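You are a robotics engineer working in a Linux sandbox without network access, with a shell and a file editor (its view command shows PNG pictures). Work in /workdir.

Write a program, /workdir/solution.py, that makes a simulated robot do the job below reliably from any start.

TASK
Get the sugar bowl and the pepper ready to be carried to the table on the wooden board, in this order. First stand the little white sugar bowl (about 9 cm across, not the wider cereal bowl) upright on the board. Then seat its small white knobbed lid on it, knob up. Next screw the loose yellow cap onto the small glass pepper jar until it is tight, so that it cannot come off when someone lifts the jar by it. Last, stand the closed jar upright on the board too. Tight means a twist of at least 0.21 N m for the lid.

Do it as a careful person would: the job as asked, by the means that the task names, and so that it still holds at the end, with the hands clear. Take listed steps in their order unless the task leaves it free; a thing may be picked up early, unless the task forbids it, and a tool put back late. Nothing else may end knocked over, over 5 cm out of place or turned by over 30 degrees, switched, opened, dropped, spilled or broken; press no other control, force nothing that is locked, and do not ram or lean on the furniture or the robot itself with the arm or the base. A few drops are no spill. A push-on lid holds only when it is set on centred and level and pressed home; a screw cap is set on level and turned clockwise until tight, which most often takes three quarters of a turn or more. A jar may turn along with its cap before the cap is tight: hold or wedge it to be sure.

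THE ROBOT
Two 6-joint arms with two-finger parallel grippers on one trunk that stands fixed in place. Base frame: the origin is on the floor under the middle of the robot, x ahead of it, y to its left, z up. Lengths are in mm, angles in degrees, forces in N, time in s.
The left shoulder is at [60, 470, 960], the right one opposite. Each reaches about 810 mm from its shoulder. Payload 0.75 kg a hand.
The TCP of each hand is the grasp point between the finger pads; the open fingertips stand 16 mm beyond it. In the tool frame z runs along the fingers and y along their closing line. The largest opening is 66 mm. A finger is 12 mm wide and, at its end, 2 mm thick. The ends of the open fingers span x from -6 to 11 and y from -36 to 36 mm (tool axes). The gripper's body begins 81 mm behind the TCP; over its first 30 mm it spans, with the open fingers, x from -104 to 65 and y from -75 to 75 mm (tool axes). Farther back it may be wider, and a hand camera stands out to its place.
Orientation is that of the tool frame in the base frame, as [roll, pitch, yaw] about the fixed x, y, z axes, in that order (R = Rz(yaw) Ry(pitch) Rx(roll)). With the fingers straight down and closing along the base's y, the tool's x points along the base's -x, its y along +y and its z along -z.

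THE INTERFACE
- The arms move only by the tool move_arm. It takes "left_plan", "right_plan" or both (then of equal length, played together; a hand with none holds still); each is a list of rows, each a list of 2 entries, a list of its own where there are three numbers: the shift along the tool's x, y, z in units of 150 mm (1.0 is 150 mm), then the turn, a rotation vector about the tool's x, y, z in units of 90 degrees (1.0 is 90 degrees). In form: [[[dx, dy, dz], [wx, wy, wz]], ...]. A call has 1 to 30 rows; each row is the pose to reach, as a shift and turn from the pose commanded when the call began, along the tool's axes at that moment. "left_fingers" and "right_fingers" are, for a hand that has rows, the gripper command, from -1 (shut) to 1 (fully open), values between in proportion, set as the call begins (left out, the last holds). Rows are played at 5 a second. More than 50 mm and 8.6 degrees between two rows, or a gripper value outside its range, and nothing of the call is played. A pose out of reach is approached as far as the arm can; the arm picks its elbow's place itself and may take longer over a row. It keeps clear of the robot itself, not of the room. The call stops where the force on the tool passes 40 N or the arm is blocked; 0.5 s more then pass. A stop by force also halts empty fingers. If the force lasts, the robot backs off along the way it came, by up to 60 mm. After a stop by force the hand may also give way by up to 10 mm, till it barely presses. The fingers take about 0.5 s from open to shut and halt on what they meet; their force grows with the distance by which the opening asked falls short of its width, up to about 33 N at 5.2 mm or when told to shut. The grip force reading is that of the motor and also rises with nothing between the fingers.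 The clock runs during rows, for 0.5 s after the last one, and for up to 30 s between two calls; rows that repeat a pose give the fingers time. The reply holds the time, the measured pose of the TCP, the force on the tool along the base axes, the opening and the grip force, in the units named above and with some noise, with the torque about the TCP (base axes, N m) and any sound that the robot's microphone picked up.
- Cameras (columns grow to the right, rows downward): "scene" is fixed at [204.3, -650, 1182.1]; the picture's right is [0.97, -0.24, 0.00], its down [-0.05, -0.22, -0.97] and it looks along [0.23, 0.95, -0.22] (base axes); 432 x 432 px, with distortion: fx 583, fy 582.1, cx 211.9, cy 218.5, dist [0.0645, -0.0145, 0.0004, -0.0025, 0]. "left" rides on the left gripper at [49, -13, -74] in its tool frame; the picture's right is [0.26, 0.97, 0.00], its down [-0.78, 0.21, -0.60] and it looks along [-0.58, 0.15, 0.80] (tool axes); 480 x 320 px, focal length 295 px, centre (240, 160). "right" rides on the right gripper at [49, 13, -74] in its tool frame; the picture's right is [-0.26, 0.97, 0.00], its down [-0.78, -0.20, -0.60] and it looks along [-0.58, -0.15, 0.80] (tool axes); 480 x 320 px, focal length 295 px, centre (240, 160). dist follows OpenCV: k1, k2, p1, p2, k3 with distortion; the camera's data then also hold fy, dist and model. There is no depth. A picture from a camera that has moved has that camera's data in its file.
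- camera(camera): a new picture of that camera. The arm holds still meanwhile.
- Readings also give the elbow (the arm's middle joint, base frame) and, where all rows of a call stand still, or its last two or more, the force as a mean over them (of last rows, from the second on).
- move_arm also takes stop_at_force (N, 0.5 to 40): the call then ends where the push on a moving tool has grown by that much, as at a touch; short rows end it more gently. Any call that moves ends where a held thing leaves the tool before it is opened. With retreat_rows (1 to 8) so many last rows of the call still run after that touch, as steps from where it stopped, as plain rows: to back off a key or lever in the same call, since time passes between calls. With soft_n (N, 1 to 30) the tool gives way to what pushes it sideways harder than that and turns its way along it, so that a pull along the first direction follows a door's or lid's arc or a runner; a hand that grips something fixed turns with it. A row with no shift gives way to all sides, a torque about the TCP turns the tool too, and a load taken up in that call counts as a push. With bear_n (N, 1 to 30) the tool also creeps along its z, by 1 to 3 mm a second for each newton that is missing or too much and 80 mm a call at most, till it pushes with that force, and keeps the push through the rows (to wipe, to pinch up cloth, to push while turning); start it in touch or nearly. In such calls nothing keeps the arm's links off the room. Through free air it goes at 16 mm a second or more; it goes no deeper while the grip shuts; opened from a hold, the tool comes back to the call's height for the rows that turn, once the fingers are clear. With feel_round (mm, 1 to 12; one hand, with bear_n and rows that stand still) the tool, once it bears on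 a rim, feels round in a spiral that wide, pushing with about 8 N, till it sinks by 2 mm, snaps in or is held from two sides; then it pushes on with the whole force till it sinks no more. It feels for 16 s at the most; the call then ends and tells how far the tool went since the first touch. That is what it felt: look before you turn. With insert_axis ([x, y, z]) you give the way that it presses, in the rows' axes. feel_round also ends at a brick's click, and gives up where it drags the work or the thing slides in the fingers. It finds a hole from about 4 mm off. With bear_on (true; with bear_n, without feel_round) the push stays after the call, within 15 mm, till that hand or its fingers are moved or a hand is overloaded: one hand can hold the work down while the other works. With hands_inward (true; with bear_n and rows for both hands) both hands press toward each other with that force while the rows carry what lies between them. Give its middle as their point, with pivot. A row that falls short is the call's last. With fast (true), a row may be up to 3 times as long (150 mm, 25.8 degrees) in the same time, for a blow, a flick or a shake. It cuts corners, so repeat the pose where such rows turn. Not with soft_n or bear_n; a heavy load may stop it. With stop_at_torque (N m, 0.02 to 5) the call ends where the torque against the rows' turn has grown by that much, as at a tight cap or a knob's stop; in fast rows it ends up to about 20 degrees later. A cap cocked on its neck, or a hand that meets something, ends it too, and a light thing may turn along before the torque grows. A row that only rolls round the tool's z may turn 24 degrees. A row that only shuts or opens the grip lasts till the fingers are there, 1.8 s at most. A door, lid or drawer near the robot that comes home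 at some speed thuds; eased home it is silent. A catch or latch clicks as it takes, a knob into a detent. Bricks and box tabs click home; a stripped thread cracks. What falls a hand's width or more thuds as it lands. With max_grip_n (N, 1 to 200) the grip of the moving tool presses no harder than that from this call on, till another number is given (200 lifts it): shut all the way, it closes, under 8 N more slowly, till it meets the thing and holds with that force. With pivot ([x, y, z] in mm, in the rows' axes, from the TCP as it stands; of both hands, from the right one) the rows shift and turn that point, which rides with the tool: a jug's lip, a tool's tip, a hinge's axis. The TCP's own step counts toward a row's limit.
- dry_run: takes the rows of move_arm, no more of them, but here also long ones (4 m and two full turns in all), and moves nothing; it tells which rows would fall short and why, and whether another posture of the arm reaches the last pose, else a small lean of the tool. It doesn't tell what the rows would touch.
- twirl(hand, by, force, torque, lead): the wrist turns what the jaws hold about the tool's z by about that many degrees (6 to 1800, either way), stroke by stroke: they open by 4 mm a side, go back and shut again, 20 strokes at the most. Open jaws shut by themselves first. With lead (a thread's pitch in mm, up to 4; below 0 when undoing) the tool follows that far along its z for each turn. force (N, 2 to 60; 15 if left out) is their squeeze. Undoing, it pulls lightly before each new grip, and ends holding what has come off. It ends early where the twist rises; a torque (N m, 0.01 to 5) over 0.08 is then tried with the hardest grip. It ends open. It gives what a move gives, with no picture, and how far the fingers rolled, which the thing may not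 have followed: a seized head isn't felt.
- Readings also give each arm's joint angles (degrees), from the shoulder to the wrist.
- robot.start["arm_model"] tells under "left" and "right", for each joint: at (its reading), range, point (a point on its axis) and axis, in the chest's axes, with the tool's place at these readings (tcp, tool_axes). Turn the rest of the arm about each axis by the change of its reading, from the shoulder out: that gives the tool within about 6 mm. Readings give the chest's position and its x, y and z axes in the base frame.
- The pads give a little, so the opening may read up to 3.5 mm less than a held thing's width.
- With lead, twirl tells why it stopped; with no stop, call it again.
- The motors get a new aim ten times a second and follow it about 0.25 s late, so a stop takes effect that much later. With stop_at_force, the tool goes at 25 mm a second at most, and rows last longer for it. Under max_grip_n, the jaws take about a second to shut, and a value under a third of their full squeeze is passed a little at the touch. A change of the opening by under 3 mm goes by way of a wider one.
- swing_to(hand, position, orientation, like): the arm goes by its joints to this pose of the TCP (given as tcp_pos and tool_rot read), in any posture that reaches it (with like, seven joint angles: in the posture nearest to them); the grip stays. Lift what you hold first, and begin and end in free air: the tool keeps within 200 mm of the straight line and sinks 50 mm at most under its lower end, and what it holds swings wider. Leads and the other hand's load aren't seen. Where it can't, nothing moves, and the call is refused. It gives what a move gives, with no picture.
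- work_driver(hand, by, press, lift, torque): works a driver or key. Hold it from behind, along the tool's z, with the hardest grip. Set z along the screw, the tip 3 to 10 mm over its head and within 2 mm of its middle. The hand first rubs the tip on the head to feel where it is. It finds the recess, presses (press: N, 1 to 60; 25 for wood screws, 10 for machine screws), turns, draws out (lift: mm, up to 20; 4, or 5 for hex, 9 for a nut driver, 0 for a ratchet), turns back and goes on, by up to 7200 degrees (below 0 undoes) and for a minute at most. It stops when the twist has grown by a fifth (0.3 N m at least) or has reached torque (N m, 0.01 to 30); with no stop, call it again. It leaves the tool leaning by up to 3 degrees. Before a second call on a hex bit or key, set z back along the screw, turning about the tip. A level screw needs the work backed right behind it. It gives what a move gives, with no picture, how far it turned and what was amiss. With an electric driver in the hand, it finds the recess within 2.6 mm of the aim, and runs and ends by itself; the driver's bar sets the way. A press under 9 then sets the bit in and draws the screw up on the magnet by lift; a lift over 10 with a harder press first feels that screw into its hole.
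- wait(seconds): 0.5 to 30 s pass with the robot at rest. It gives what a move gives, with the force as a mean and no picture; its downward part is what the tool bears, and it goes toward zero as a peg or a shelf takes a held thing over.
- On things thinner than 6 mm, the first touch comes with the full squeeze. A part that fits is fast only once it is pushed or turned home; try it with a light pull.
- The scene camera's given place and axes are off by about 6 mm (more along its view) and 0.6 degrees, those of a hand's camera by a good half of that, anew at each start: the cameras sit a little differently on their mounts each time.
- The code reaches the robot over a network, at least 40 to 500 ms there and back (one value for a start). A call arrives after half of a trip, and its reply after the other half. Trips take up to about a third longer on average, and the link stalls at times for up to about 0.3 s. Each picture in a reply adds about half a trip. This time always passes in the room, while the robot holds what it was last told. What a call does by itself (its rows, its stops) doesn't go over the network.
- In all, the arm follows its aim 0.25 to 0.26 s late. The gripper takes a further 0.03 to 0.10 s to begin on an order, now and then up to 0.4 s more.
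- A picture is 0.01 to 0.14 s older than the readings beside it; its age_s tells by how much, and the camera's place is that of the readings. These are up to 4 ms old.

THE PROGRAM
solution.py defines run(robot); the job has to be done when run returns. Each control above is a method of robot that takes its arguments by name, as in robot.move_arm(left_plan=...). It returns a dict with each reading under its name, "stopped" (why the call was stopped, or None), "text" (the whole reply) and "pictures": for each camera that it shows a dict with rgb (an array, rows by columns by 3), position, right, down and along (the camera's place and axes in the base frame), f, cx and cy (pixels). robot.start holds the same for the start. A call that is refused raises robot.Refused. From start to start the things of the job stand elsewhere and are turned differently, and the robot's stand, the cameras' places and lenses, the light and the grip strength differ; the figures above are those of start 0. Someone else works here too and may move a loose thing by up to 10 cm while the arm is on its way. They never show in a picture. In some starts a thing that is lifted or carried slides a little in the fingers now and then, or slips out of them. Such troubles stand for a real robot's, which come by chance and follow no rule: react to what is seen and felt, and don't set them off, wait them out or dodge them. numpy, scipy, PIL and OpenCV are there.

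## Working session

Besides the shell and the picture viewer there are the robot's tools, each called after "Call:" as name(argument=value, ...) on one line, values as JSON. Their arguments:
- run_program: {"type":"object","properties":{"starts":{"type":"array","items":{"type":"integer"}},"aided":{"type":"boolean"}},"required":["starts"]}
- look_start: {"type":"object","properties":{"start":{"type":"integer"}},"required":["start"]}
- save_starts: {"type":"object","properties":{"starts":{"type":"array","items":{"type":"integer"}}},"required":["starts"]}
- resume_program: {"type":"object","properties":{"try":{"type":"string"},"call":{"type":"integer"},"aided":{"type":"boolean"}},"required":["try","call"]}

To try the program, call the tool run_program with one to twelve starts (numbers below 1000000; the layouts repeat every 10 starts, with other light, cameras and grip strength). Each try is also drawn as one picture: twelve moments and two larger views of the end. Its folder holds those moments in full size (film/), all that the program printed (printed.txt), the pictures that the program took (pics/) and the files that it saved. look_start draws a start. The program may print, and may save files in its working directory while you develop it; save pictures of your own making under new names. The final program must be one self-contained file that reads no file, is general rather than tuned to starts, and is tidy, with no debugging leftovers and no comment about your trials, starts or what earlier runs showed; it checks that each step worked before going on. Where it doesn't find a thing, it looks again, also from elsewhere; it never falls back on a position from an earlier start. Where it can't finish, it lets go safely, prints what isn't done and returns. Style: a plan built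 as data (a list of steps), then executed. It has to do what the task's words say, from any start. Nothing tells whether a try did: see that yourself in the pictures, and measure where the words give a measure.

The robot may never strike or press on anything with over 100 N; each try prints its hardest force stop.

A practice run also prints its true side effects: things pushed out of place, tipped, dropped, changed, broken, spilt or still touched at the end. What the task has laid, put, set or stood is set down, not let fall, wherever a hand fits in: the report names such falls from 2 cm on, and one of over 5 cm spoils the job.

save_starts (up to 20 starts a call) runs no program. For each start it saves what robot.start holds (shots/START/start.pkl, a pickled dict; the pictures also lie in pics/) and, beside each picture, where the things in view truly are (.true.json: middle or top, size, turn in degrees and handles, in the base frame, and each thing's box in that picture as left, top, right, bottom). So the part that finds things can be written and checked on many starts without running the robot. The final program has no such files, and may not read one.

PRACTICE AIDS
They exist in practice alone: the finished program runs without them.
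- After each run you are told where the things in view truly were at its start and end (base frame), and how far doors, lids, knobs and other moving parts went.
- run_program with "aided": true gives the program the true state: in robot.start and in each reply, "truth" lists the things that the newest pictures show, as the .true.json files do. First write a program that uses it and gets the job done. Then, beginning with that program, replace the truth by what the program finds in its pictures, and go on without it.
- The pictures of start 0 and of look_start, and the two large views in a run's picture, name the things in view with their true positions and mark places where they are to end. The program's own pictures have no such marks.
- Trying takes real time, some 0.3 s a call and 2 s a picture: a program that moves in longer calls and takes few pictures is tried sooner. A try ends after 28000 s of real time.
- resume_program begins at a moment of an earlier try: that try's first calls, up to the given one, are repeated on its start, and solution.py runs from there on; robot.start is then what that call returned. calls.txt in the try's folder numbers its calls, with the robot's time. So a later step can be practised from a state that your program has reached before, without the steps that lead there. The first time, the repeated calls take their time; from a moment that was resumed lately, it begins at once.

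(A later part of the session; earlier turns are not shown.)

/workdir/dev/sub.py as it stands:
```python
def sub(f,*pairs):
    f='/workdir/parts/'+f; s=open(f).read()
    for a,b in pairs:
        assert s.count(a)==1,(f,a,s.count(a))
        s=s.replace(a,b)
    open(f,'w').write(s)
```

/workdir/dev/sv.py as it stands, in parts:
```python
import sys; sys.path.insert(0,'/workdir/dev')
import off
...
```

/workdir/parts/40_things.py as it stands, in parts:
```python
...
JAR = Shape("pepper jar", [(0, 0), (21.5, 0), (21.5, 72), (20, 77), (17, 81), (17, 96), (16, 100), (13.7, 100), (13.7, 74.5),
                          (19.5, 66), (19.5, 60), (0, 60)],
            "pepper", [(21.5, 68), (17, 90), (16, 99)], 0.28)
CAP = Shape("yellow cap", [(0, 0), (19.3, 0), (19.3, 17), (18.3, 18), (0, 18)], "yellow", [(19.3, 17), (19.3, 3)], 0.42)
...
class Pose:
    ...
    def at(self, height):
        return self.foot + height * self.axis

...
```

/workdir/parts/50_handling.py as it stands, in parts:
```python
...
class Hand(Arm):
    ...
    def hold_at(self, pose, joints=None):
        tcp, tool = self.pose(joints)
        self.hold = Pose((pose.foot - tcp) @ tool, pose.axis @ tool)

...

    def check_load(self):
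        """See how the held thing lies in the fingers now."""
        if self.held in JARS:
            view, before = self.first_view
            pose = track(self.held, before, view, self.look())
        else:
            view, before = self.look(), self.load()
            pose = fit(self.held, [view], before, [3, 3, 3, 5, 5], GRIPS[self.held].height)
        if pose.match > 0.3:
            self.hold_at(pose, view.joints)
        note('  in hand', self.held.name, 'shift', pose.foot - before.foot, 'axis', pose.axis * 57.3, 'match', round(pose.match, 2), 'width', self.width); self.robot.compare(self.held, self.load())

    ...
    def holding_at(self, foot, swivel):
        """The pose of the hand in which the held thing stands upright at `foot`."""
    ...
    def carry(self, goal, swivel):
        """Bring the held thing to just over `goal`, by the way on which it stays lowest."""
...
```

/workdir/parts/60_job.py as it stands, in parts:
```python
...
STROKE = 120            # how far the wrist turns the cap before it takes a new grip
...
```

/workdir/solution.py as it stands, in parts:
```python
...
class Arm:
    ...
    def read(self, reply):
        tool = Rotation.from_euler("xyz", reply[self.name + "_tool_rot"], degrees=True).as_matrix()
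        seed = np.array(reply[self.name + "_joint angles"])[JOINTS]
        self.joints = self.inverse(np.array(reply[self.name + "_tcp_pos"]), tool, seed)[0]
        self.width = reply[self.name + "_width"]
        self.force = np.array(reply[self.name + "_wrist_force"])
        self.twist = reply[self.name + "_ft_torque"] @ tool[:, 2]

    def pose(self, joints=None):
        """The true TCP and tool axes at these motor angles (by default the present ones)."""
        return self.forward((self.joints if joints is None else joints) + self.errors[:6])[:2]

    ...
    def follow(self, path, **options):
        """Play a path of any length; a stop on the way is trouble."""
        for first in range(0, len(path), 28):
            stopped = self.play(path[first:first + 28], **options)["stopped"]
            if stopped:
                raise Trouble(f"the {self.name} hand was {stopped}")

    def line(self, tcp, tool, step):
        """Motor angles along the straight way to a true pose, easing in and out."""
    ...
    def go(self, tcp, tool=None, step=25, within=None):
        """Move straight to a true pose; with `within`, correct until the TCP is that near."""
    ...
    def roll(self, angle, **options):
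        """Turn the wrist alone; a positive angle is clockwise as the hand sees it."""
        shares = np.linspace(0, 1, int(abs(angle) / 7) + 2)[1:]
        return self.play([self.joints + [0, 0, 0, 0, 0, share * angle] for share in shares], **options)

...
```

```bash
cd /workdir; cat parts/60_job.py; cat parts/hook.py
```

```text
# ---------------------------------------------------------------- the job

LID_SEAT = 58           # the height of the lid's foot over the bowl's
CAP_SEAT = 85.5         # the height of the tight cap's foot over the jar's
THREAD_START = 89       # the same where the cap is just set on
TWIST = 0.28            # N m; well over what counts as tight, as the wrist's friction blurs the reading
STROKE = 120            # how far the wrist turns the cap before it takes a new grip
STROKE_OPENING = 54
TRIES = 5
HOLDING_GRIP = replace(JAR_GRIP, tilts=(85,))       # leaves room for the other hand over the jar
TURNING_GRIP = replace(CAP_GRIP, tilts=(0,))

# Where the cap is tried on the neck, from the jar's axis.
NECK_SEARCH = [np.zeros(3)] + [radius * direction(angle) for radius in (1.8, 3.4) for angle in (0, 180, 60, 240, 120, 300)]

# The poses from which each hand looks over the counter: heading and distance from its shoulder, height, tilt, roll.
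SURVEY = {
    "right": [(30, 300, 270, -10, 0), (52, 390, 260, -10, 40), (58, 450, 210, -5, 60), (45, 480, 190, 0, 130),
              (50, 520, 170, 25, 0), (42, 470, 190, -5, -70), (40, 380, 170, -18, -20)],
    "left": [(-25, 280, 290, -12, 0), (-48, 360, 280, -10, -58), (-60, 500, 170, 0, -75), (-58, 450, 210, -5, -28),
             (-57, 560, 170, 25, 0), (-52, 490, 180, 0, 78), (-50, 420, 180, -15, 30), (-20, 420, 220, -5, 60)],
}


class Job:
    """The steps of the job, and the checks that tell whether each is done."""

    def __init__(self, robot):
        self.robot = robot
        self.counter = Counter()
        self.poses = self.counter.poses
        self.left, self.right = Hand(robot, "left", self.counter), Hand(robot, "right", self.counter)
        self.calibrated = self.tightened = False
        self.shifts = cycle((0, 1, -1))

    # -------- finding the things

    def survey(self):
        """Look over the whole counter, each time from other places, and find everything anew."""
        counter, views, shift = self.counter, [], next(self.shifts)
        for shape in filter(self.on_board, (BOWL, CLOSED_JAR)):
            views += self.left.look_around(self.poses[shape].at(shape.height))
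        self.left.park()
        for hand in (self.right, self.left):
            for heading, distance, height, tilt, roll in SURVEY[hand.name]:
                tcp = at_height(hand.shoulder + distance * direction(heading + 6 * shift), counter.level + height)
                hand.swing(tcp, hand.facing(tcp, tilt, roll - 20 * shift))
                views.append(hand.look())
            hand.park()
        if not self.calibrated:
            counter.level, miss = calibrate(counter.hands, views, counter.level)
            note('calibration', counter.level, miss); self.robot.calibrated(counter)
            self.calibrated = miss < 1
        top, counter.board = extent(views, "stone", counter.level), extent(views, "wood", counter.level + BOARD_THICKNESS)
        if not (self.calibrated and top.any() and counter.board.any()):
            raise Trouble("the counter or the board wasn't seen")
        counter.front = MAP_ORIGIN[0] + np.percentile(top.argmax(1)[top.any(1)], 30)
        note('front', counter.front, 'board', MAP[counter.board].mean(0), counter.board.sum())
        self.poses.clear()
        lid, cap = self.find(LID, views, LID_SEAT), self.find(CAP, views, CAP_SEAT)
        found = {CEREAL_BOWL: self.find(CEREAL_BOWL, views)}
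        if lid.match > LID.least_match and lid.foot[2] > counter.surface(lid.foot) + LID_SEAT / 2:
            found[BOWL] = replace(fit(BOWL, views, Pose(lid.foot - LID_SEAT * UP, UP), [3, 3, 0, 0, 0]), match=lid.match)
            found[LID] = fit(LID, views, lid, [3, 3, 3, 5, 5], LID.height / 2)
        else:
            found.update({BOWL: self.find(BOWL, views), LID: lid})
        if cap.match > CAP.least_match and cap.foot[2] > counter.surface(cap.foot) + CAP_SEAT / 2:
            found[CLOSED_JAR] = replace(cap, foot=cap.foot - CAP_SEAT * UP)
        else:
            found.update({JAR: self.find(JAR, views), CAP: cap})
        self.poses.update({shape: pose for shape, pose in found.items() if pose.match > shape.least_match})
        self.robot.gauge(counter)
        for s, p in found.items(): note('found', s.name, p.foot, round(p.match, 2)); self.robot.compare(s, p)

    def find(self, shape, views, seat=0):
        """The best match for a thing that stands on the counter or the board, or at the height `seat` over them."""
        counter = self.counter
        surfaces = ((counter.level, (MAP[..., 0] > counter.front) & ~counter.board),
                    (counter.level + BOARD_THICKNESS, counter.board))
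        poses = [fit(shape, views, Pose(place, UP), [5, 5, 2 if height else 0, 0, 0])
                 for height, (level, area) in product({0, seat}, surfaces)
                 for place in likely_places(shape, views, level + height, area)]
        note('  find', shape.name, [float(round(p.match, 2)) for p in poses])
        return max(poses, key=lambda pose: pose.match)

    def need(self, *shapes):
        for shape in shapes:
            if shape not in self.poses:
                raise Trouble(f"the {shape.name} wasn't found")

    def refit(self, shape, views, spread, before=None):
        """Fit a thing anew where it should be."""
        before = before or self.poses[shape]
        pose = fit(shape, views, before, spread, shape.height / 2)
        note('refit', shape.name, len(views), 'shift', pose.foot - before.foot, 'axis', pose.axis * 57.3, 'match', round(pose.match, 2)); self.robot.compare(shape, pose)
        if pose.match < 0.85 * shape.least_match:
            raise Trouble(f"the {shape.name} isn't where it should be")
        return pose

    def inspect(self, hand, shape):
        """Look at a standing thing from close by."""
        views = hand.look_around(self.poses[shape].at(0.7 * shape.height))
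        self.poses[shape] = self.refit(shape, views, [4, 4, 0, 0, 0])

    def inspect_lid(self):
        self.poses[LID] = self.refit(LID, self.left.look_around(self.poses[LID].foot), [3, 3, 3, 5, 5])

    def inspect_jar(self):
        """See that the closed jar stands, with its cap low and level."""
        views = self.left.look_around(self.poses[CLOSED_JAR].at(CAP_SEAT))
        self.poses[CLOSED_JAR] = jar = self.refit(CLOSED_JAR, views, [4, 4, 0, 0, 0])
        cap = self.refit(CAP, views, [2, 2, 3, 4, 4], Pose(jar.at(CAP_SEAT), UP))
        self.tightened &= cap.foot[2] < jar.foot[2] + CAP_SEAT + 4 and lean(cap.axis) < 5

    # -------- moving the things

    def move(self, hand, shape, grip, goals):
        """Set a thing down on the first goal that suits the hand, which keeps hold of it."""
        way = hand.way(shape, grip, goals)
        if way is None:
            self.bring_near(hand, shape, grip)
            way = hand.way(shape, grip, goals)
        if way is None:
            raise Trouble(f"the {hand.name} hand has no way to move the {shape.name}")
        self.transfer(hand, shape, grip, *way)

    def transfer(self, hand, shape, grip, goal, pinch, swivel):
        note('transfer', hand.name, shape.name, self.poses[shape].foot, '->', goal, pinch, swivel)
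        hand.take(shape, grip, pinch)
        if goal is self.poses[shape].foot:
            return
        hand.lift(10, step=4)
        hand.check_load()
        hand.carry(goal, swivel)
        hand.check_load()
        hand.set_down(goal)

    def bring_near(self, hand, shape, grip):
        """Move a thing, by either hand, to where `hand` can get at it with this grip."""
        foot, terrain = self.poses[shape].foot, self.counter.terrain(hand, shape)
        handy = 460 if hand is self.right else 620
        spots = self.counter.spots(shape, False, lambda places: span(places, foot) + 4 * np.maximum(span(places, hand.shoulder) - handy, 0))
        spots = list(islice((spot for spot in spots[:150] if span(spot, foot) > 20
                             and any(hand.pinches(grip, spot + grip.height * UP, terrain))), 10))
        for helper, other in ((self.right, self.left), (self.left, self.right)):
            way = helper.way(shape, GRIPS[shape], spots)
            if way:
                other.park()
                self.transfer(helper, shape, GRIPS[shape], *way)
                helper.let_go()
                self.inspect(helper, shape)
                helper.park()
                return
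        raise Trouble(f"neither hand can get at the {shape.name}")

    def board_spots(self, shape, shift):
        wish = MAP[self.counter.board].mean(0) + shift
        return self.counter.spots(shape, True, lambda places: span(places, wish))

    def work_spots(self, jar):
        """Places for the jar at which the left hand can hold it while the right one gets the cap and turns it."""
        foot = self.poses[jar].foot

        def cost(places):
            to_left, to_right = span(places, self.left.shoulder), span(places, self.right.shoulder)
            faults = [to_left - 715, to_right - 485, (self.counter.front + 75 - places[:, 0]) / 2]
            if CAP in self.poses:
                wrists = places + (self.left.shoulder[:2] - places) * 130 / to_left[:, None]
                faults += [85 - span(places, self.poses[CAP].foot), 180 - span(wrists, self.poses[CAP].foot)]
            return span(places, foot) + 4 * np.maximum(faults, 0).sum(0)
        good_enough = cost(foot[None, :2])[0] < 70 and not look_up(self.counter.board, foot)
        return [foot] * int(good_enough) + self.counter.spots(jar, False, cost)

    def cap_pinch(self, *ignored):
        terrain = self.counter.terrain(self.right, CAP, *ignored)
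        return next(self.right.pinches(TURNING_GRIP, self.poses[CAP].at(TURNING_GRIP.height), terrain), None)

    def hold_jar(self, jar):
        """Have the left hand hold the jar upright and down on the counter, where the right one can work on it."""
        left, before = self.left, self.poses[jar]
        self.move(left, jar, HOLDING_GRIP, self.work_spots(jar))
        if self.poses[jar] is not before:
            left.fingers(FULL_OPENING)      # lets it settle upright
            left.go(*left.pinch(HOLDING_GRIP, self.poses[jar].at(HOLDING_GRIP.height), *HOLDING_GRIP.tilts, left.swivel(), 0), step=4, within=1.5)
            left.hold_at(self.poses[jar])
            left.fingers(0)
        left.go(*left.holding_at(self.poses[jar].foot - 5 * UP, left.swivel()), step=3)
        note('regrip', left.width, left.load().foot - self.poses[jar].foot, left.force); self.robot.compare(jar, left.load())
        self.inspect(self.right, jar)
        self.robot.snapshot(self)

    def set_cap_on(self):
        right, jar, pinch = self.right, self.poses[JAR], self.cap_pinch()
        if pinch is None:
            raise Trouble("the right hand can't get at the cap")
        self.tightened = False
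        right.take(CAP, TURNING_GRIP, pinch)
        right.lift(10, step=4)
        right.check_load()
        right.carry(jar.at(JAR.height), STROKE / 2)
        self.robot.snapshot(self)
        for shift in NECK_SEARCH:
            right.check_load()
            right.go(*right.holding_at(jar.at(JAR.height + 4) + shift, STROKE / 2), step=6, within=0.7)
            note('over neck', shift, right.load().foot - jar.foot); self.left.look(); self.robot.compare(CAP, right.load()); self.robot.compare(JAR, jar)
            right.sink(right.load().foot[2] - jar.foot[2] - THREAD_START + 2)
            note('on neck', right.load().foot - jar.foot, right.force); self.left.look(); self.robot.compare(CAP, right.load())
            if right.load().foot[2] < jar.foot[2] + THREAD_START + 5:
                self.poses[CLOSED_JAR] = self.poses.pop(JAR)
                del self.poses[CAP]
                self.left.held, right.held = CLOSED_JAR, None
                right.fingers(STROKE_OPENING)       # lets it settle level
                return
            right.lift(10, step=4)
        raise Trouble("the cap doesn't go onto the neck")

    def over_cap(self):
        """The pose in which the right hand begins a stroke."""
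        return self.right.pinch(TURNING_GRIP, self.poses[CLOSED_JAR].at(CAP_SEAT + 2 + TURNING_GRIP.height), 0, STROKE / 2, 0)

    def stroke(self):
        """Turn the cap as far as the wrist goes or the cap allows; gives the angle and whether the cap resisted."""
        right = self.right
        right.go(*self.over_cap(), step=6, within=1)
        if not CAP_GRIP.widths[0] < right.fingers(0) < CAP_GRIP.widths[1]:
            raise Trouble("the cap isn't on the jar")
        note('grip', right.width); self.left.look(); self.robot.compare(CAP, Pose(self.poses[CLOSED_JAR].at(CAP_SEAT), UP))
        right.sink(5)       # a light push makes the thread take
        first = right.joints[5]
        stopped = right.roll(STROKE, stop_at_torque=TWIST)["stopped"]
        if stopped and "torque" not in stopped:
            raise Trouble(f"the right hand was {stopped}")
        angle = right.joints[5] - first
        note('  turned', angle, 'twist', -right.twist, 'stop' * bool(stopped), self.left.width); self.left.look(); self.robot.compare(CAP, Pose(self.poses[CLOSED_JAR].at(CAP_SEAT), UP)); self.robot.compare(JAR, self.poses[CLOSED_JAR])
        right.fingers(STROKE_OPENING)
        right.roll(-angle)
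        note('  back', right.twist)
        return angle, bool(stopped)

    def tighten(self):
        """Turn the cap until it resists. A cocked one resists early, but settles when it is let go."""
        turned = in_a_row = 0
        for _ in range(10):
            angle, resisted = self.stroke()
            turned, in_a_row = turned + angle, in_a_row + 1 if resisted else 0
            self.tightened = in_a_row >= (1 if turned > 200 else 2)
            if self.tightened:
                break
        self.right.lift(30)
        self.right.fingers(FULL_OPENING)
        self.right.park()

    def clear_hands(self):
        """Put down what the hands hold and take them away, as far as that can be done."""
        for hand in (self.right, self.left):
            for action in (hand.put_back, hand.let_go, hand.rise, hand.park):
                try:
                    action()
                except (Trouble, self.robot.Refused) as trouble:
                    print(f"Trouble: {trouble}")

    # -------- the steps

    def stand_bowl(self):
        self.need(BOWL)
        self.move(self.left, BOWL, RIM_GRIP, self.board_spots(BOWL, [30, 65]))
        self.left.let_go()
        self.inspect(self.left, BOWL)

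    def seat_lid(self):
        self.need(LID)
        self.move(self.left, LID, KNOB_GRIP, [self.poses[BOWL].at(LID_SEAT)])
        self.left.let_go()
        self.inspect_lid()

    def screw_cap(self):
        if CLOSED_JAR not in self.poses:
            self.need(JAR, CAP)
            if self.cap_pinch(JAR) is None:
                self.bring_near(self.right, CAP, TURNING_GRIP)
            self.hold_jar(JAR)
            self.set_cap_on()
        else:
            self.hold_jar(CLOSED_JAR)
            tcp, tool = self.over_cap()
            self.right.travel(tcp + 40 * UP, tool)
            self.right.fingers(STROKE_OPENING)
        self.tighten()
        self.left.let_go()      # the twist may have rolled the jar out of the grip
        self.inspect_jar()

    def stand_jar(self):
        self.move(self.left, CLOSED_JAR, JAR_GRIP, self.board_spots(CLOSED_JAR, [-10, -90]))
        self.left.let_go()
        self.inspect_jar()

    # -------- the checks

    def on_board(self, shape):
        pose = self.poses.get(shape)
        return (pose is not None and abs(pose.foot[2] - self.counter.level - BOARD_THICKNESS) < 6
                and look_up(inset(self.counter.board), pose.foot) > shape.radius)

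    def bowl_stands(self):
        return self.on_board(BOWL)

    def lid_is_seated(self):
        if BOWL not in self.poses or LID not in self.poses:
            return False
        seat, lid = self.poses[BOWL].at(LID_SEAT), self.poses[LID]
        return span(lid.foot, seat) < 7 and abs(lid.foot[2] - seat[2]) < 4.5 and lean(lid.axis) < 3.5

    def cap_is_tight(self):
        return self.tightened and CLOSED_JAR in self.poses

    def jar_stands(self):
        return self.on_board(CLOSED_JAR)


# Each step: what it is, how it is done, and how to tell that it is done.
PLAN = [
    ("stand the sugar bowl on the board", Job.stand_bowl, Job.bowl_stands),
    ("seat the lid on the sugar bowl", Job.seat_lid, Job.lid_is_seated),
    ("screw the cap tight onto the pepper jar", Job.screw_cap, Job.cap_is_tight),
    ("stand the pepper jar on the board", Job.stand_jar, Job.jar_stands),
]


def run(robot):
    job = Job(robot)
    for _ in range(TRIES):
        try:
            job.survey()
            for name, do, is_done in PLAN:
                if not is_done(job):
                    robot.snapshot(job)
                    do(job)
                if not is_done(job):
                    raise Trouble(f"couldn't {name}")
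            job.inspect_lid()
            job.clear_hands()
            if all(is_done(job) for _, _, is_done in PLAN):
                print("Done.")
                return
        except (Trouble, robot.Refused) as trouble:
            print(f"Trouble: {str(trouble)[:70]}")
            note('TROUBLE', trouble)
            job.clear_hands()
    print("Not done:", "; ".join(name for name, _, is_done in PLAN if not is_done(job)))




# ---- development hook
import pickle as _pickle, time as _time, traceback as _tb
LOG = []; SNAPS = {}; REAL = {}; T0 = _time.time()
def note(*a):
    LOG.append(('note', str(a), None))
    with open('notes.txt', 'a') as f: print(*[round(float(x), 2) if isinstance(x, (float, np.floating)) else x for x in a], file=f)
np.set_printoptions(legacy='1.25', precision=1, suppress=True, linewidth=200)
class _Spy:
    def __init__(self, robot):
        self.r, self.start, self.Refused = robot, robot.start, robot.Refused
        self.n = 0; self.truth = {}; self.keep(robot.start)
        LOG.append(('start', {}, dict(robot.start)))
    def keep(self, o):
        for t in o.get('truth') or []:
            if 'centre' in t and not (t['name'] == 'lid' and t['size'][0] > 45): self.truth[t['name']] = t
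    NAMES = {'sugar bowl': 'sugar bowl', "sugar bowl's lid": 'sugar bowl lid', 'pepper jar': 'spice jar', 'yellow cap': 'lid', 'cereal bowl': 'cereal bowl', 'closed pepper jar': 'spice jar'}
    offset = np.zeros(3)
    def calibrated(self, C):
        _pickle.dump((C.level, [a.errors for a in C.hands]), open('cal.pkl', 'wb'))
    def snapshot(self, job):
        P = lambda p: p and (p.foot, p.axis)
        C = job.counter
        SNAPS[self.n] = dict(level=C.level, front=C.front, board=np.packbits(C.board), poses={s.name: P(p) for s, p in C.poses.items()}, tightened=job.tightened, offset=self.offset,
            hands=[dict(errors=h.errors, trail=h.trail, joints=h.joints, width=h.width, held=h.held and h.held.name, hold=P(h.hold)) for h in C.hands])
        note('snapshot', self.n)
    def gauge(self, C):
        if self.truth and not self.offset.any() and all(s in C.poses for s in (BOWL, LID, JAR, CAP)):
            self.offset = np.median([C.poses[s].at(s.height / 2) - self.truth[self.NAMES[s.name]]['centre'] for s in (BOWL, LID, JAR, CAP)], 0)
            note('gauge', self.offset, 'level', C.level)
    def compare(self, s, p):
        t = self.truth.get(self.NAMES[s.name])
        if t: note('      truth', s.name, 'est-true', p.at(s.height / 2) - self.offset - t['centre'], 'tilt est/true', round(lean(p.axis), 1), t['tilt'], 'true', t['centre'], 'yaw', t['yaw'])
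    def __getattr__(self, name):
        def f(**k):
            t0 = _time.time(); o = getattr(self.r, name)(**k); self.n += 1; self.keep(o); REAL[name] = REAL.get(name, 0) + _time.time() - t0
            LOG.append((name, k, dict(o)))
            extra = [l for l in o['text'].split('\n') if 'stops so far' not in l and not l.startswith(('t:', 'left_', 'right_', 'chest', 'taken', 'left joints', 'right joints'))]
            if extra: note('  call', self.n, name, extra)
            return o
        return f
_run = run
def run(robot):
    try: _run(_Spy(robot))
    except Exception: print(_tb.format_exc()[-1500:])
    finally: note('real', {k: round(v) for k, v in REAL.items()}, 'total', _time.time() - T0, 'cpu', _time.process_time()); _pickle.dump(LOG, open('log.pkl', 'wb')); _pickle.dump(SNAPS, open('snaps.pkl', 'wb'))
```

```bash
cd /workdir; ls; ls dev; ls tries 2>/dev/null | tail; ls runs 2>/dev/null | tail -30; cat dev/sub.py; cat dev/n.sh; cat dev/st.py; cat dev/neck.py
```

```text
dev
parts
parts_old
pics
runs
shots
solution.py
start0
__pycache__
a.png
base.py
build.sh
cal005.pkl
cal_005_start0.pkl
cal_006_start1.pkl
cal_006_start15.pkl
cal_006_start2.pkl
cal_006_start3.pkl
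cal_006_start4.pkl
cal_006_start6.pkl
cal_006_start7.pkl
cal_006_start9.pkl
cmd.py
cue.py
ex1.py
ex2.py
ex3.py
ex4.py
ex5.py
ex6.py
fm.py
fm2.py
fr.py
gap.py
lat.py
loc0.py
n.sh
neck.py
o1
o2
off.py
plot.py
prep.py
pres.py
reach.py
resume.py
st.py
sub.py
sum.py
sv.py
t1.py
t2.py
t3.py
tr.py
012_start5
013_start0
013_start3
013_start6
014_start1
015_start4
015_start7
015_start8
015_start9
016_start4
017_start20
017_start21
017_start22
017_start23
017_start25
017_start26
018_start21
019_start31
019_start34
019_start37
019_start38
019_start39
019_start42
020_start31
021_start34
021_start40
021_start42
021_start43
021_start45
021_start46
def sub(f,*pairs):
    f='/workdir/parts/'+f; s=open(f).read()
    for a,b in pairs:
        assert s.count(a)==1,(f,a,s.count(a))
        s=s.replace(a,b)
    open(f,'w').write(s)
# compact notes
sed -e 's/np.float64(\([^)]*\))/\1/g' -e 's/  */ /g' -e 's/\[ /[/g' /workdir/runs/$1/notes.txt | awk '/^ truth /{sub(/^ truth .* est-true/,"E"); sub(/tilt est\/true/,"tilt"); printf " | %s", $0; next}{printf "\n%s",$0}' | cut -c1-${2:-230}
import sys,re,glob
for d in sorted(sum([glob.glob(f'/workdir/runs/{a}*') for a in sys.argv[1:]],[])):
    T=open(d+'/notes.txt').read(); f=lambda p:re.findall(p,T,re.M)
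    c=lambda s:re.sub(r'\s+',' ',s).replace('[ ','[')
    print(d.split('/')[-1],'cal',f(r'^calibration \S+ (\S+)'),'necks',len(f('^on neck')),len(f('^over neck')),'turns',' '.join('%.0f:%s'%(float(a),b) for a,b in f(r'turned (\S+) twist (\S+)')),'| fr',max(f(r'^  back (\S+)') or ['-']),'real',f(r'total (\d+)'))
    print('   confirm',' '.join(f(r'confirm (\S+)')),'band',' '.join(f(r'band (\S+)')),'down z',' '.join(x.split()[2] for x in f(r'down \[(.*?)\]')))
    print('   refit',' '.join('%s:%s'%(a[-3:],b) for a,b in f(r'^refit (.*?) \d shift.* match (\S+)')),'| lid/cap',' '.join(c('%s z%s lean%.1f'%(a[-3:],b.split()[2],(float(e.split()[0])**2+float(e.split()[1])**2)**.5)) for a,b,e in f(r'^refit (.*?lid|.*?cap) \d shift \[(.*?)\] axis \[(.*?)\]')))
    for l in f(r'^(?:TROUBLE.*|  call.*)'):
        if 'twist has grown' not in l and 'torque' not in l: print('   ',c(l)[:170])
import sys,re,glob,numpy as np
for d in sorted(sum([glob.glob(f'/workdir/runs/{a}*') for a in sys.argv[1:]],[])):
    T=open(d+'/notes.txt').read().split('\n'); print(d.split('/')[-1])
    A=lambda s:np.array([float(x) for x in s.replace(',',' ').split()])
    jar=None; V=[]
    for i,l in enumerate(T):
        if l.startswith('  view'): V.append(l.split()[1][0]+' '+' '.join(l.split(']')[1].split()))
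        if l.startswith('over neck'):
            sh,off=[A(x) for x in re.findall(r'\[(.*?)\]',l)]
            cap=A(re.findall(r'true \[(.*?)\]',T[i+1])[-1]); jar=A(re.findall(r'true \[(.*?)\]',T[i+2])[-1]); jt=T[i+2].split('est/true')[1].split()[1]
            last=f"  shift {sh[:2]} est {off[:2]} true {(cap-jar)[:2]} jartilt {jt} "+' / '.join(V); V=[]
        if l.startswith('on neck'):
            p,f=[A(x) for x in re.findall(r'\[(.*?)\]',l)]
            cap=A(re.findall(r'true \[(.*?)\]',T[i+1])[-1]); ct=T[i+1].split('est/true')[1].split()[1]
            print(last,'->',p,'true',(cap-jar)[:2],ct)
```

```bash
cd /workdir; python3 dev/st.py 021 017; python3 dev/neck.py 021 | cut -c1-170; sh dev/n.sh 021_start45 200 | sed -n '/regrip/,$p' | head -90
```

```text
017_start20 cal ['0.13'] necks 1 1 turns 120:0.05 120:0.06 55:0.52 | fr 0.06 real ['657']
   confirm 0.66 0.59 0.84 0.78 0.84 0.9 band 0.69 0.88 0.69 0.95 down z -0.7 0.7 0.5 1.5
   refit owl:0.63 lid:0.65 jar:0.45 cap:0.83 jar:0.52 lid:0.65 | lid/cap lid z-0.1 lean1.1 cap z-1.2 lean0.9 lid z0. lean1.0
017_start21 cal ['0.18'] necks 11 11 turns 119:0.09 120:0.07 39:0.51 | fr 0.01 real ['1026']
   confirm 0.22 0.64 0.6 0.84 0.82 0.95 0.94 band 0.67 0.97 0.65 0.98 down z 1.3 2.2 -0.2 1.8
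   refit owl:0.54 lid:0.78 jar:0.32 cap:0.8 jar:0.71 lid:0.84 | lid/cap lid z1.5 lean0.9 cap z-0.9 lean1.7 lid z-0.4 lean0.8
    TROUBLE the sugar bowl isn't where it was
017_start22 cal ['0.24'] necks 1 1 turns 120:0.06 120:0.06 39:0.41 | fr 0.04 real ['782']
   confirm 0.23 0.8 0.68 0.88 0.88 0.9 0.86 band 1.0 0.97 0.99 0.98 down z 3.9 2.1 1.3
   refit owl:0.54 lid:0.72 jar:0.42 cap:0.71 jar:0.55 lid:0.76 | lid/cap lid z1.7 lean0.9 cap z-1.3 lean2.1 lid z-0.1 lean0.7
    TROUBLE the sugar bowl isn't where it was
017_start23 cal ['0.17'] necks 1 1 turns 6:0.33 120:0.13 119:0.08 47:0.71 | fr 0.06 real ['879']
   confirm 0.84 0.68 0.87 0.22 0.91 0.95 0.88 0.89 band 0.89 0.95 0.96 0.98 down z -0.6 0.3 2.5 0.7
   refit owl:0.65 lid:0.79 jar:0.41 cap:0.77 jar:0.43 lid:0.79 | lid/cap lid z0.6 lean1.1 cap z-2.1 lean2.5 lid z-0. lean1.4
    TROUBLE the sugar bowl's lid isn't where it was
017_start25 cal ['0.09'] necks 1 1 turns 120:0.08 120:0.06 38:0.51 | fr 0.06 real ['564']
   confirm 0.74 0.73 0.85 0.92 0.8 0.8 band 0.92 0.98 0.94 0.95 down z 1.2 0.6 -0.2
   refit owl:0.55 lid:0.78 jar:0.44 cap:0.83 jar:0.46 lid:0.75 | lid/cap lid z0.6 lean0.5 cap z-1.4 lean1.8 lid z0.4 lean0.8
017_start26 cal ['0.13'] necks 2 2 turns 120:0.09 119:0.08 34:0.68 | fr 0.04 real ['662']
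   confirm 0.75 0.74 0.87 0.87 0.8 0.81 band 0.88 0.98 0.87 0.98 down z 0.5 0.2 -0.5
   refit owl:0.65 lid:0.73 jar:0.43 cap:0.75 jar:0.5 lid:0.75 | lid/cap lid z0.5 lean1.1 cap z-0.9 lean1.6 lid z0.1 lean0.9
021_start34 cal ['0.18'] necks 1 1 turns 119:0.14 120:0.11 41:-0.47 | fr 0.08 real ['1176']
   confirm 0.6 0.69 0.91 0.93 0.86 0.91 band 0.88 0.98 0.9 0.97 0.9 0.94 0.92 1.0 down z 3. 2.6 2.
   refit owl:0.49 lid:0.72 jar:0.25 jar:0.49 cap:0.82 jar:0.59 cap:0.72 lid:0.71 | lid/cap lid z3.1 lean0.6 cap z-1.7 lean2.4 cap z0.7 lean1.0 lid z-0.2 lean1.0
021_start40 cal ['0.13'] necks 3 3 turns 119:0.11 120:0.08 120:0.02 31:-0.34 | fr 0.08 real ['1899']
   confirm 0.67 0.69 0.85 0.81 0.83 0.86 0.86 0.85 band 0.61 0.83 0.61 0.94 0.6 0.98 0.6 1.0 down z 2.1 0.6 0.4 0.6
   refit owl:0.62 lid:0.76 jar:0.3 jar:0.53 cap:0.8 jar:0.46 cap:0.81 lid:0.8 | lid/cap lid z0.1 lean1.0 cap z-1. lean1.3 cap z-2.4 lean0.9 lid z0.2 lean1.3
     call 89 move_arm ['stopped in row 24 (left hand): the held thing left the tool; the commanded pose is now the measured one']
    TROUBLE the left hand was stopped in row 24 (left hand): the held thing left the tool; the commanded pose is now the measured one
021_start42 cal ['0.21'] necks 5 5 turns 120:0.11 120:0.07 40:-0.33 | fr 0.04 real ['1613']
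   confirm 0.73 0.59 0.88 0.88 0.89 0.89 band 0.74 0.95 0.75 0.99 0.78 0.99 0.81 0.98 down z 1.4 1.8 0.8
   refit owl:0.55 lid:0.65 jar:0.26 jar:0.65 cap:0.88 jar:0.6 cap:0.77 lid:0.71 | lid/cap lid z2.3 lean0.9 cap z0.3 lean1.4 cap z-0.2 lean1.7 lid z-0.2 lean0.6
021_start43 cal ['0.15'] necks 1 1 turns 120:0.1 120:0.05 40:-0.44 | fr 0.04 real ['2071']
   confirm 0.78 0.67 0.86 0.2 0.8 0.91 0.88 0.91 band 0.95 0.92 0.97 0.95 0.94 0.9 0.94 0.96 0.95 0.98 0.95 1.0 down z -0.5 0.2 0.5 -0.
   refit owl:0.58 lid:0.77 jar:0.22 jar:0.25 jar:0.46 cap:0.79 jar:0.42 cap:0.83 lid:0.77 | lid/cap lid z0.6 lean1.2 cap z-1.3 lean1.9 cap z-2.4 lean0.3 lid z0.2 lean1.5
    TROUBLE the sugar bowl's lid isn't where it was
    TROUBLE the pepper jar isn't where it should be
021_start45 cal ['0.09'] necks 7 7 turns 120:0.07 120:0.03 37:-0.41 | fr 0.05 real ['1869']
   confirm 0.22 0.8 0.65 0.85 0.93 0.91 0.79 band 0.94 0.93 0.94 0.94 0.93 0.97 0.93 1.0 down z 2.1 0.7 1.1
   refit owl:0.49 lid:0.64 jar:0.27 jar:0.42 cap:0.84 jar:0.42 cap:0.84 lid:0.63 | lid/cap lid z0.8 lean1.0 cap z-1.7 lean0.9 cap z-1.8 lean0.4 lid z0.1 lean1.1
    TROUBLE the sugar bowl isn't where it was
021_start46 cal ['0.17'] necks 7 7 turns 120:0.1 119:0.08 37:-0.45 | fr 0.05 real ['1973']
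   confirm 0.69 0.64 0.85 0.89 0.81 0.82 band 0.95 0.98 0.91 0.97 0.92 0.93 0.88 0.98 down z 1.1 1. 0.1
   refit owl:0.54 lid:0.68 jar:0.27 jar:0.58 cap:0.89 jar:0.61 cap:0.86 lid:0.72 | lid/cap lid z1. lean0.7 cap z-0.3 lean1.2 cap z-0.8 lean1.1 lid z0.1 lean1.1
021_start34
  shift [0. 0.] est [-0.2 -0.2] true [-1.  2.] jartilt 0  -> [-0.1 -0.7 91.2] true [-1.  3.] 20
021_start40
  shift [0. 0.] est [-0.8 -0.3] true [-1.  2.] jartilt 0  -> [  0.7   1.2 100.3] true [0. 4.] 3
  shift [1.8 0. ] est [2.3 0.3] true [2. 3.] jartilt 0  -> [  2.9   0.2 100.5] true [3. 3.] 2
  shift [-1.8  0. ] est [-1.8 -0.1] true [-2.  2.] jartilt 0  -> [-0.4  0.1 92.7] true [-1.  3.] 21
021_start42
  shift [0. 0.] est [-0.1  0.5] true [1. 2.] jartilt 0  -> [ -0.3  -0.3 100.3] true [0. 2.] 1
  shift [1.8 0. ] est [2.3 0.6] true [2. 3.] jartilt 0  -> [  1.6   1.3 101.1] true [2. 4.] 3
  shift [-1.8  0. ] est [-1.8 -0.1] true [-2.  2.] jartilt 0  -> [-1.9 -0.  99.3] true [-2.  2.] 4
  shift [0.9 1.6] est [0.8 2. ] true [1. 5.] jartilt 0  -> [  0.3   1.8 100.1] true [0. 4.] 5
  shift [-0.9 -1.6] est [-1.8 -2.2] true [-2.  0.] jartilt 0  -> [ 0.1 -2.  90.4] true [0. 0.] 5
021_start43
  shift [0. 0.] est [-0.4  0. ] true [-1.  1.] jartilt 0  -> [ 0.4 -0.9 90.3] true [-1.  1.] 10
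021_start45
  shift [0. 0.] est [-0.1 -0.3] true [-1.  1.] jartilt 0  -> [ 0.7  0.2 99.3] true [0. 2.] 3
  shift [1.8 0. ] est [ 1.9 -0.1] true [1. 2.] jartilt 0  -> [ 1.2 -0.5 98.9] true [0. 2.] 6
  shift [-1.8  0. ] est [-2.2 -0.6] true [-3.  2.] jartilt 0  -> [ -1.6   1.  100.4] true [-3.  4.] 6
  shift [0.9 1.6] est [2.2 1.6] true [1. 3.] jartilt 0  -> [ 3.8  3.  99.9] true [3. 5.] 4
  shift [-0.9 -1.6] est [-0.7 -1.5] true [-2.  1.] jartilt 0  -> [-0.8 -0.7 99.9] true [-2.  2.] 4
  shift [-0.9  1.6] est [-1.3  1.4] true [-3.  4.] jartilt 0  -> [-0.   2.6 99.5] true [-2.  5.] 5
  shift [ 0.9 -1.6] est [ 1.5 -1.4] true [0. 0.] jartilt 0  -> [ 1.  -1.9 90. ] true [-1.  0.] 4
021_start46
  shift [0. 0.] est [-0.   0.4] true [-1.  2.] jartilt 0  -> [ 0.2  2.4 99.2] true [-1.  4.] 2
  shift [1.8 0. ] est [1.6 0.5] true [0. 2.] jartilt 0  -> [ 0.9  0.5 98.2] true [0. 2.] 4
  shift [-1.8  0. ] est [-1.4  0.1] true [-3.  1.] jartilt 0  -> [-0.1  1.1 98.5] true [-1.  3.] 4
  shift [0.9 1.6] est [1.3 1.1] true [0. 3.] jartilt 0  -> [ 1.1  1.6 97.9] true [0. 3.] 6
  shift [-0.9 -1.6] est [-1.3 -1.4] true [-2.  0.] jartilt 0  -> [  0.3  -1.6 100.8] true [-1.  0.] 4
  shift [-0.9  1.6] est [-1.6  1.3] true [-1.  3.] jartilt 0  -> [ 0.1  2.2 99. ] true [0. 4.] 5
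  shift [ 0.9 -1.6] est [ 0.7 -2. ] true [1. 0.] jartilt 0  -> [ 0.2 -1.6 89.6] true [0. 0.] 6
regrip 40.9 [1.3 -2.1 0.3] [-7.6 17. 7.8] | E [0.3 0.3 0.3] tilt 0.6 0 true [344.0, -162.0, 900.0] yaw 55.0
refit pepper jar 3 shift [1.3 -1.6 0. ] axis [0. 0. 57.3] match 0.27 | E [-0.7 1.3 0. ] tilt 0.0 0 true [345.0, -163.0, 900.0] yaw 55.0
snapshot 154
 confirm 0.91
take yellow cap [0, 90, 0] shift [-0. -0.4 -0.9] match 0.91 | E [0.1 -0.1 -0.9] tilt 0.0 0 true [430.0, -190.0, 859.0] yaw 90.0
 confirm 0.79
take yellow cap [0, 90, 0] shift [0. -0.3 -1.1] match 0.79 | E [0.2 -0.1 -1.1] tilt 0.0 0 true [430.0, -190.0, 859.0] yaw 90.0
 at grasp [0.6 -0.3 -0.8]
 width 38.1 moved by grip [0.1 -0.1 -1.2]
 in hand yellow cap shift [0.5 -0.5 0.8] axis [1.1 0.4 57.3] match 0.56 width 38.1 | E [0.1 -0.6 -1. ] tilt 1.2 1 true [430.0, -189.0, 869.0] yaw 90.0
 carry cost [143, 137, 130, 123, 117, 110, 117, 123, 130, 138, 150] 21
snapshot 168
 in hand yellow cap shift [-0. -0.3 1.6] axis [-0.2 -0.1 57.3] match 0.38 width 38.1 | E [-0.6 -0.2 -0.1] tilt 0.2 1 true [345.0, -163.0, 971.0] yaw 70.0
over neck [0. 0. 0.] [-0.1 -0.3 104. ] | E [0.2 0.1 0. ] tilt 0.1 1 true [344.0, -162.0, 963.0] yaw 70.0 | E [-0.7 1.3 0. ] tilt 0.0 0 true [345.0, -163.0, 900.0] yaw 55.0
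on neck [0.7 0.2 99.3] [-10. -9.7 10.4] | E [0.1 -0.4 0.3] tilt 1.1 3 true [345.0, -161.0, 958.0] yaw 70.0
 in hand yellow cap shift [0.2 -0.5 0.5] axis [0.3 -0.8 57.3] match 0.38 width 38.1 | E [-0.4 -1.1 0.4] tilt 0.9 4 true [346.0, -161.0, 967.0] yaw 70.0
over neck [1.8 0. 0. ] [1.9 -0.1 103.3] | E [0.3 -0.8 0.3] tilt 0.1 4 true [346.0, -161.0, 962.0] yaw 70.0 | E [-0.7 1.3 0. ] tilt 0.0 0 true [345.0, -163.0, 900.0] yaw 55.0
on neck [1.2 -0.5 98.9] [-8.6 -10.3 12.1] | E [0.7 -1. 0.9] tilt 0.9 6 true [345.0, -161.0, 957.0] yaw 70.0
 in hand yellow cap shift [0.3 0.4 -1. ] axis [-1.4 2.6 57.2] match 0.29 width 38.1 | E [-0.3 -1.6 0.5] tilt 1.0 6 true [346.0, -159.0, 965.0] yaw 70.0
over neck [-1.8 0. 0. ] [-2.2 -0.6 104.5] | E [0.2 -1.2 0.5] tilt 0.2 5 true [342.0, -161.0, 963.0] yaw 70.0 | E [-0.7 1.3 0. ] tilt 0.0 0 true [345.0, -163.0, 900.0] yaw 55.0
on neck [-1.6 1. 100.4] [-6.2 -7.6 15.6] | E [0.8 -1.6 0.4] tilt 0.5 6 true [342.0, -159.0, 959.0] yaw 70.0
 in hand yellow cap shift [0.1 0.3 -0.3] axis [-0.3 1.6 57.3] match 0.51 width 38.1 | E [-0.3 -1. 0.4] tilt 1.6 6 true [343.0, -159.0, 969.0] yaw 70.0
over neck [0.9 1.6 0. ] [2.2 1.6 104. ] | E [0.5 -0.1 -0. ] tilt 0.1 4 true [346.0, -160.0, 963.0] yaw 70.0 | E [-0.7 1.3 0. ] tilt 0.0 0 true [345.0, -163.0, 900.0] yaw 55.0
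on neck [3.8 3. 99.9] [-10. -10.3 12.2] | E [0.2 -0.6 0.9] tilt 0.6 4 true [348.0, -158.0, 958.0] yaw 70.0
 in hand yellow cap shift [-0.1 0.1 -0.3] axis [0.9 0.9 57.3] match 0.44 width 38.1 | E [-0.3 -0.4 -0.2] tilt 1.2 5 true [349.0, -158.0, 968.0] yaw 70.0
over neck [-0.9 -1.6 0. ] [-0.7 -1.5 104. ] | E [-0.4 -1.2 0. ] tilt 0.3 4 true [344.0, -162.0, 963.0] yaw 69.0 | E [-1.7 1.3 0. ] tilt 0.0 0 true [346.0, -163.0, 900.0] yaw 55.0
on neck [-0.8 -0.7 99.9] [-4.8 -4.5 16. ] | E [-0.4 -1.3 -0.1] tilt 0.3 4 true [344.0, -161.0, 959.0] yaw 69.0
 in hand yellow cap shift [0.1 -0.2 0.4] axis [-0.5 0.2 57.3] match 0.35 width 38.1 | E [-0. -0.3 -0.3] tilt 0.5 4 true [344.0, -162.0, 969.0] yaw 70.0
over neck [-0.9 1.6 0. ] [-1.3 1.4 104.4] | E [0.1 -1.2 0.4] tilt 0.1 4 true [343.0, -159.0, 963.0] yaw 70.0 | E [-1.7 1.3 0. ] tilt 0.0 0 true [346.0, -163.0, 900.0] yaw 55.0
on neck [-0. 2.6 99.5] [-8.2 -9.8 9.7] | E [0.3 -0.9 0.5] tilt 0.7 5 true [344.0, -158.0, 958.0] yaw 70.0
 in hand yellow cap shift [-0. 0. 0.] axis [0.5 1.6 57.3] match 0.51 width 38.1 | E [0.2 -0.8 0.4] tilt 1.7 5 true [344.0, -158.0, 967.0] yaw 70.0
over neck [0.9 -1.6 0. ] [1.5 -1.4 103.8] | E [-0.2 -0.1 0.8] tilt 0.2 3 true [346.0, -163.0, 962.0] yaw 70.0 | E [-1.7 1.3 0. ] tilt 0.0 0 true [346.0, -163.0, 900.0] yaw 55.0
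on neck [1. -1.9 90. ] [2.1 0.7 9.6] | E [0.5 -0.4 -0. ] tilt 1.5 4 true [345.0, -163.0, 949.0] yaw 70.0
grip 38.3 | E [-0.7 1.3 -3.5] tilt 0.0 0 true [345.0, -163.0, 948.0] yaw 69.0
 turned 119.78 twist 0.07 40.9 | E [-0.7 1.3 -1.5] tilt 0.0 0 true [345.0, -163.0, 946.0] yaw -50.0 | E [-0.7 1.3 0. ] tilt 0.0 0 true [345.0, -163.0, 900.0] yaw 55.0
 back -0.01
grip 37.9 | E [-0.7 1.3 -2.5] tilt 0.0 0 true [345.0, -163.0, 947.0] yaw -50.0
 turned 119.87 twist 0.03 40.9 | E [-1.7 1.3 -0.5] tilt 0.0 0 true [346.0, -163.0, 945.0] yaw -170.0 | E [-1.7 1.3 0. ] tilt 0.0 0 true [346.0, -163.0, 900.0] yaw 55.0
 back 0.04
grip 37.9 | E [-0.7 1.3 -0.5] tilt 0.0 0 true [345.0, -163.0, 945.0] yaw -171.0
 call 272 move_arm ['stopped in row 7 (right hand): the torque grew by the amount asked; the commanded pose is now the measured one']
 turned 37.14 twist -0.41 stop 40.9 | E [-0.7 1.3 -0.5] tilt 0.0 0 true [345.0, -163.0, 945.0] yaw 152.0 | E [-0.7 1.3 0. ] tilt 0.0 0 true [345.0, -163.0, 900.0] yaw 55.0
 back 0.05
refit closed pepper jar 3 shift [2.1 -3.5 0. ] axis [0. 0. 57.3] match 0.42 | E [1.4 -2.1 1.8] tilt 0.0 0 true [345.0, -163.0, 900.0] yaw 55.0
refit yellow cap 3 shift [-0.5 0.8 -1.7] axis [0.2 0.9 57.3] match 0.84 | E [0.9 -1.2 -2.2] tilt 1.0 0 true [345.0, -163.0, 945.0] yaw 152.0
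snapshot 290
transfer left closed pepper jar [349.6 -163.5 850.2] -> [425. 165. 872.2] [85, 0, 0] 0
 band 0.93
 band 0.97
take closed pepper jar [85, 0, 0] shift [0. 0. 0.] match 0.42 | E [1.4 -2.1 1.8] tilt 0.0 0 true [345.0, -163.0, 900.0] yaw 55.0
 band 0.93
 band 1.0
take closed pepper jar [85, 0, 0] shift [0. 0. 0.] match 0.42 | E [1.4 -2.1 1.8] tilt 0.0 0 true [345.0, -163.0, 900.0] yaw 55.0
 at grasp [0.6 -1.1 0.9]
 width 39.7 moved by grip [0.5 -1.1 1.4]
 track [0.1 -0.1 -0. ] 0.99
 in hand closed pepper jar shift [-0. 0. -0.1] axis [-0.1 0.1 57.3] match 0.99 width 39.7 | E [0.5 -1.8 2. ] tilt 0.1 0 true [344.0, -164.0, 911.0] yaw 55.0
 carry cost [106, 94, 69, 49, 43, 36, 43, 49, 56, 63, 69] 45
 track [0.1 -0.1 0.3] 0.79
 in hand closed pepper jar shift [-0.2 0.3 -0.1] axis [0.1 -0.2 57.3] match 0.79 width 39.7 | E [1.6 -1.5 2.4] tilt 0.1 0 true [420.0, 166.0, 936.0] yaw 81.0
 over [0.1 -0. 6.4] [0.3 2. -12.2]
 down [0.5 -1.9 1.1] [-9. 6.5 7.2]
refit closed pepper jar 3 shift [-1.4 1.2 0. ] axis [0. 0. 57.3] match 0.42 | E [-0. -0.4 1.8] tilt 0.0 0 true [421.0, 163.0, 922.0] yaw 81.0
refit yellow cap 3 shift [0. 0.2 -1.8] axis [-0.2 0.4 57.3] match 0.84 | E [-0. -0.1 -2.3] tilt 0.4 0 true [421.0, 163.0, 967.0] yaw 178.0
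refit sugar bowl's lid 3 shift [-0.1 -0.2 0.1] axis [0.9 -0.7 57.3] match 0.63 | E [0.1 -0.6 0.9] tilt 1.1 0 true [468.0, 310.0, 948.0] yaw -138.0
real {'move_arm': 1573, 'camera': 173, 'swing_to': 24} total 1869.33 cpu 77.54
```

```bash
cd /workdir; cp -r parts /tmp/parts_021b; cat > /tmp/e1.py <<'EOF'
import sys; sys.path.insert(0,'/workdir/dev')
from sub import sub
sub('50_handling.py',
('''    def check_load(self):
        """See how the held thing lies in the fingers now."""
''','''    def check_load(self, least=0.0):
        """See how the held thing lies in the fingers now; a change of under `least` is taken for noise."""
'''),
('''        if pose.match > 0.3:
            self.hold_at(pose, view.joints)
''','''        if pose.match > 0.3 and max(np.linalg.norm(pose.at(h) - before.at(h)) for h in (0, 25)) > least:
            self.hold_at(pose, view.joints)
'''))
sub('60_job.py',
('''TWIST = 0.28            # N m; well over what counts as tight, as the wrist's friction blurs the reading
''','''CAP_LEAD = 1.1          # how far a held cap lags behind where it is seen, along the tool's x
TWIST = 0.28            # N m; what counts as tight, and the wrist's friction on top of it
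'''),
('''        right.check_load()
        right.carry(jar.at(JAR.height), STROKE / 2)
''','''        right.check_load(1.5)
        right.carry(jar.at(JAR.height), STROKE / 2)
'''),
('''            right.check_load()
            right.go(*right.holding_at(jar.at(JAR.height + 4) + shift, STROKE / 2), step=6, within=0.7)
''','''            right.check_load(2.5)
            tcp, tool = right.holding_at(jar.at(JAR.height + 4) + shift, STROKE / 2)
            right.go(tcp + CAP_LEAD * tool[:, 0], tool, step=6, within=0.7)
'''),
('''        angle = right.joints[5] - first
''','''        if stopped:
            right.roll(4)       # takes up the twist that the stop has let go
        angle, twist = right.joints[5] - first, -right.twist
'''),
('''        return angle, bool(stopped)
''','''        return angle, bool(stopped) and twist > TWIST
'''),
('TRIES = 5','TRIES = 8'),
)
sub('40_things.py',('"pepper", [(21.5, 68), (17, 90), (16, 99)], 0.28)','"pepper", [(21.5, 68), (17, 90), (16, 99)], 0.3)'))
EOF
python3 /tmp/e1.py; cat dev/build.sh; sh dev/build.sh; python3 -c "import ast;ast.parse(open('solution.py').read())"
```

```text
cd /workdir; cat parts/[0-9]*.py "$@" parts/hook.py > solution.py; python3 -c "import solution"; python3 -m pyflakes solution.py 2>/dev/null
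```

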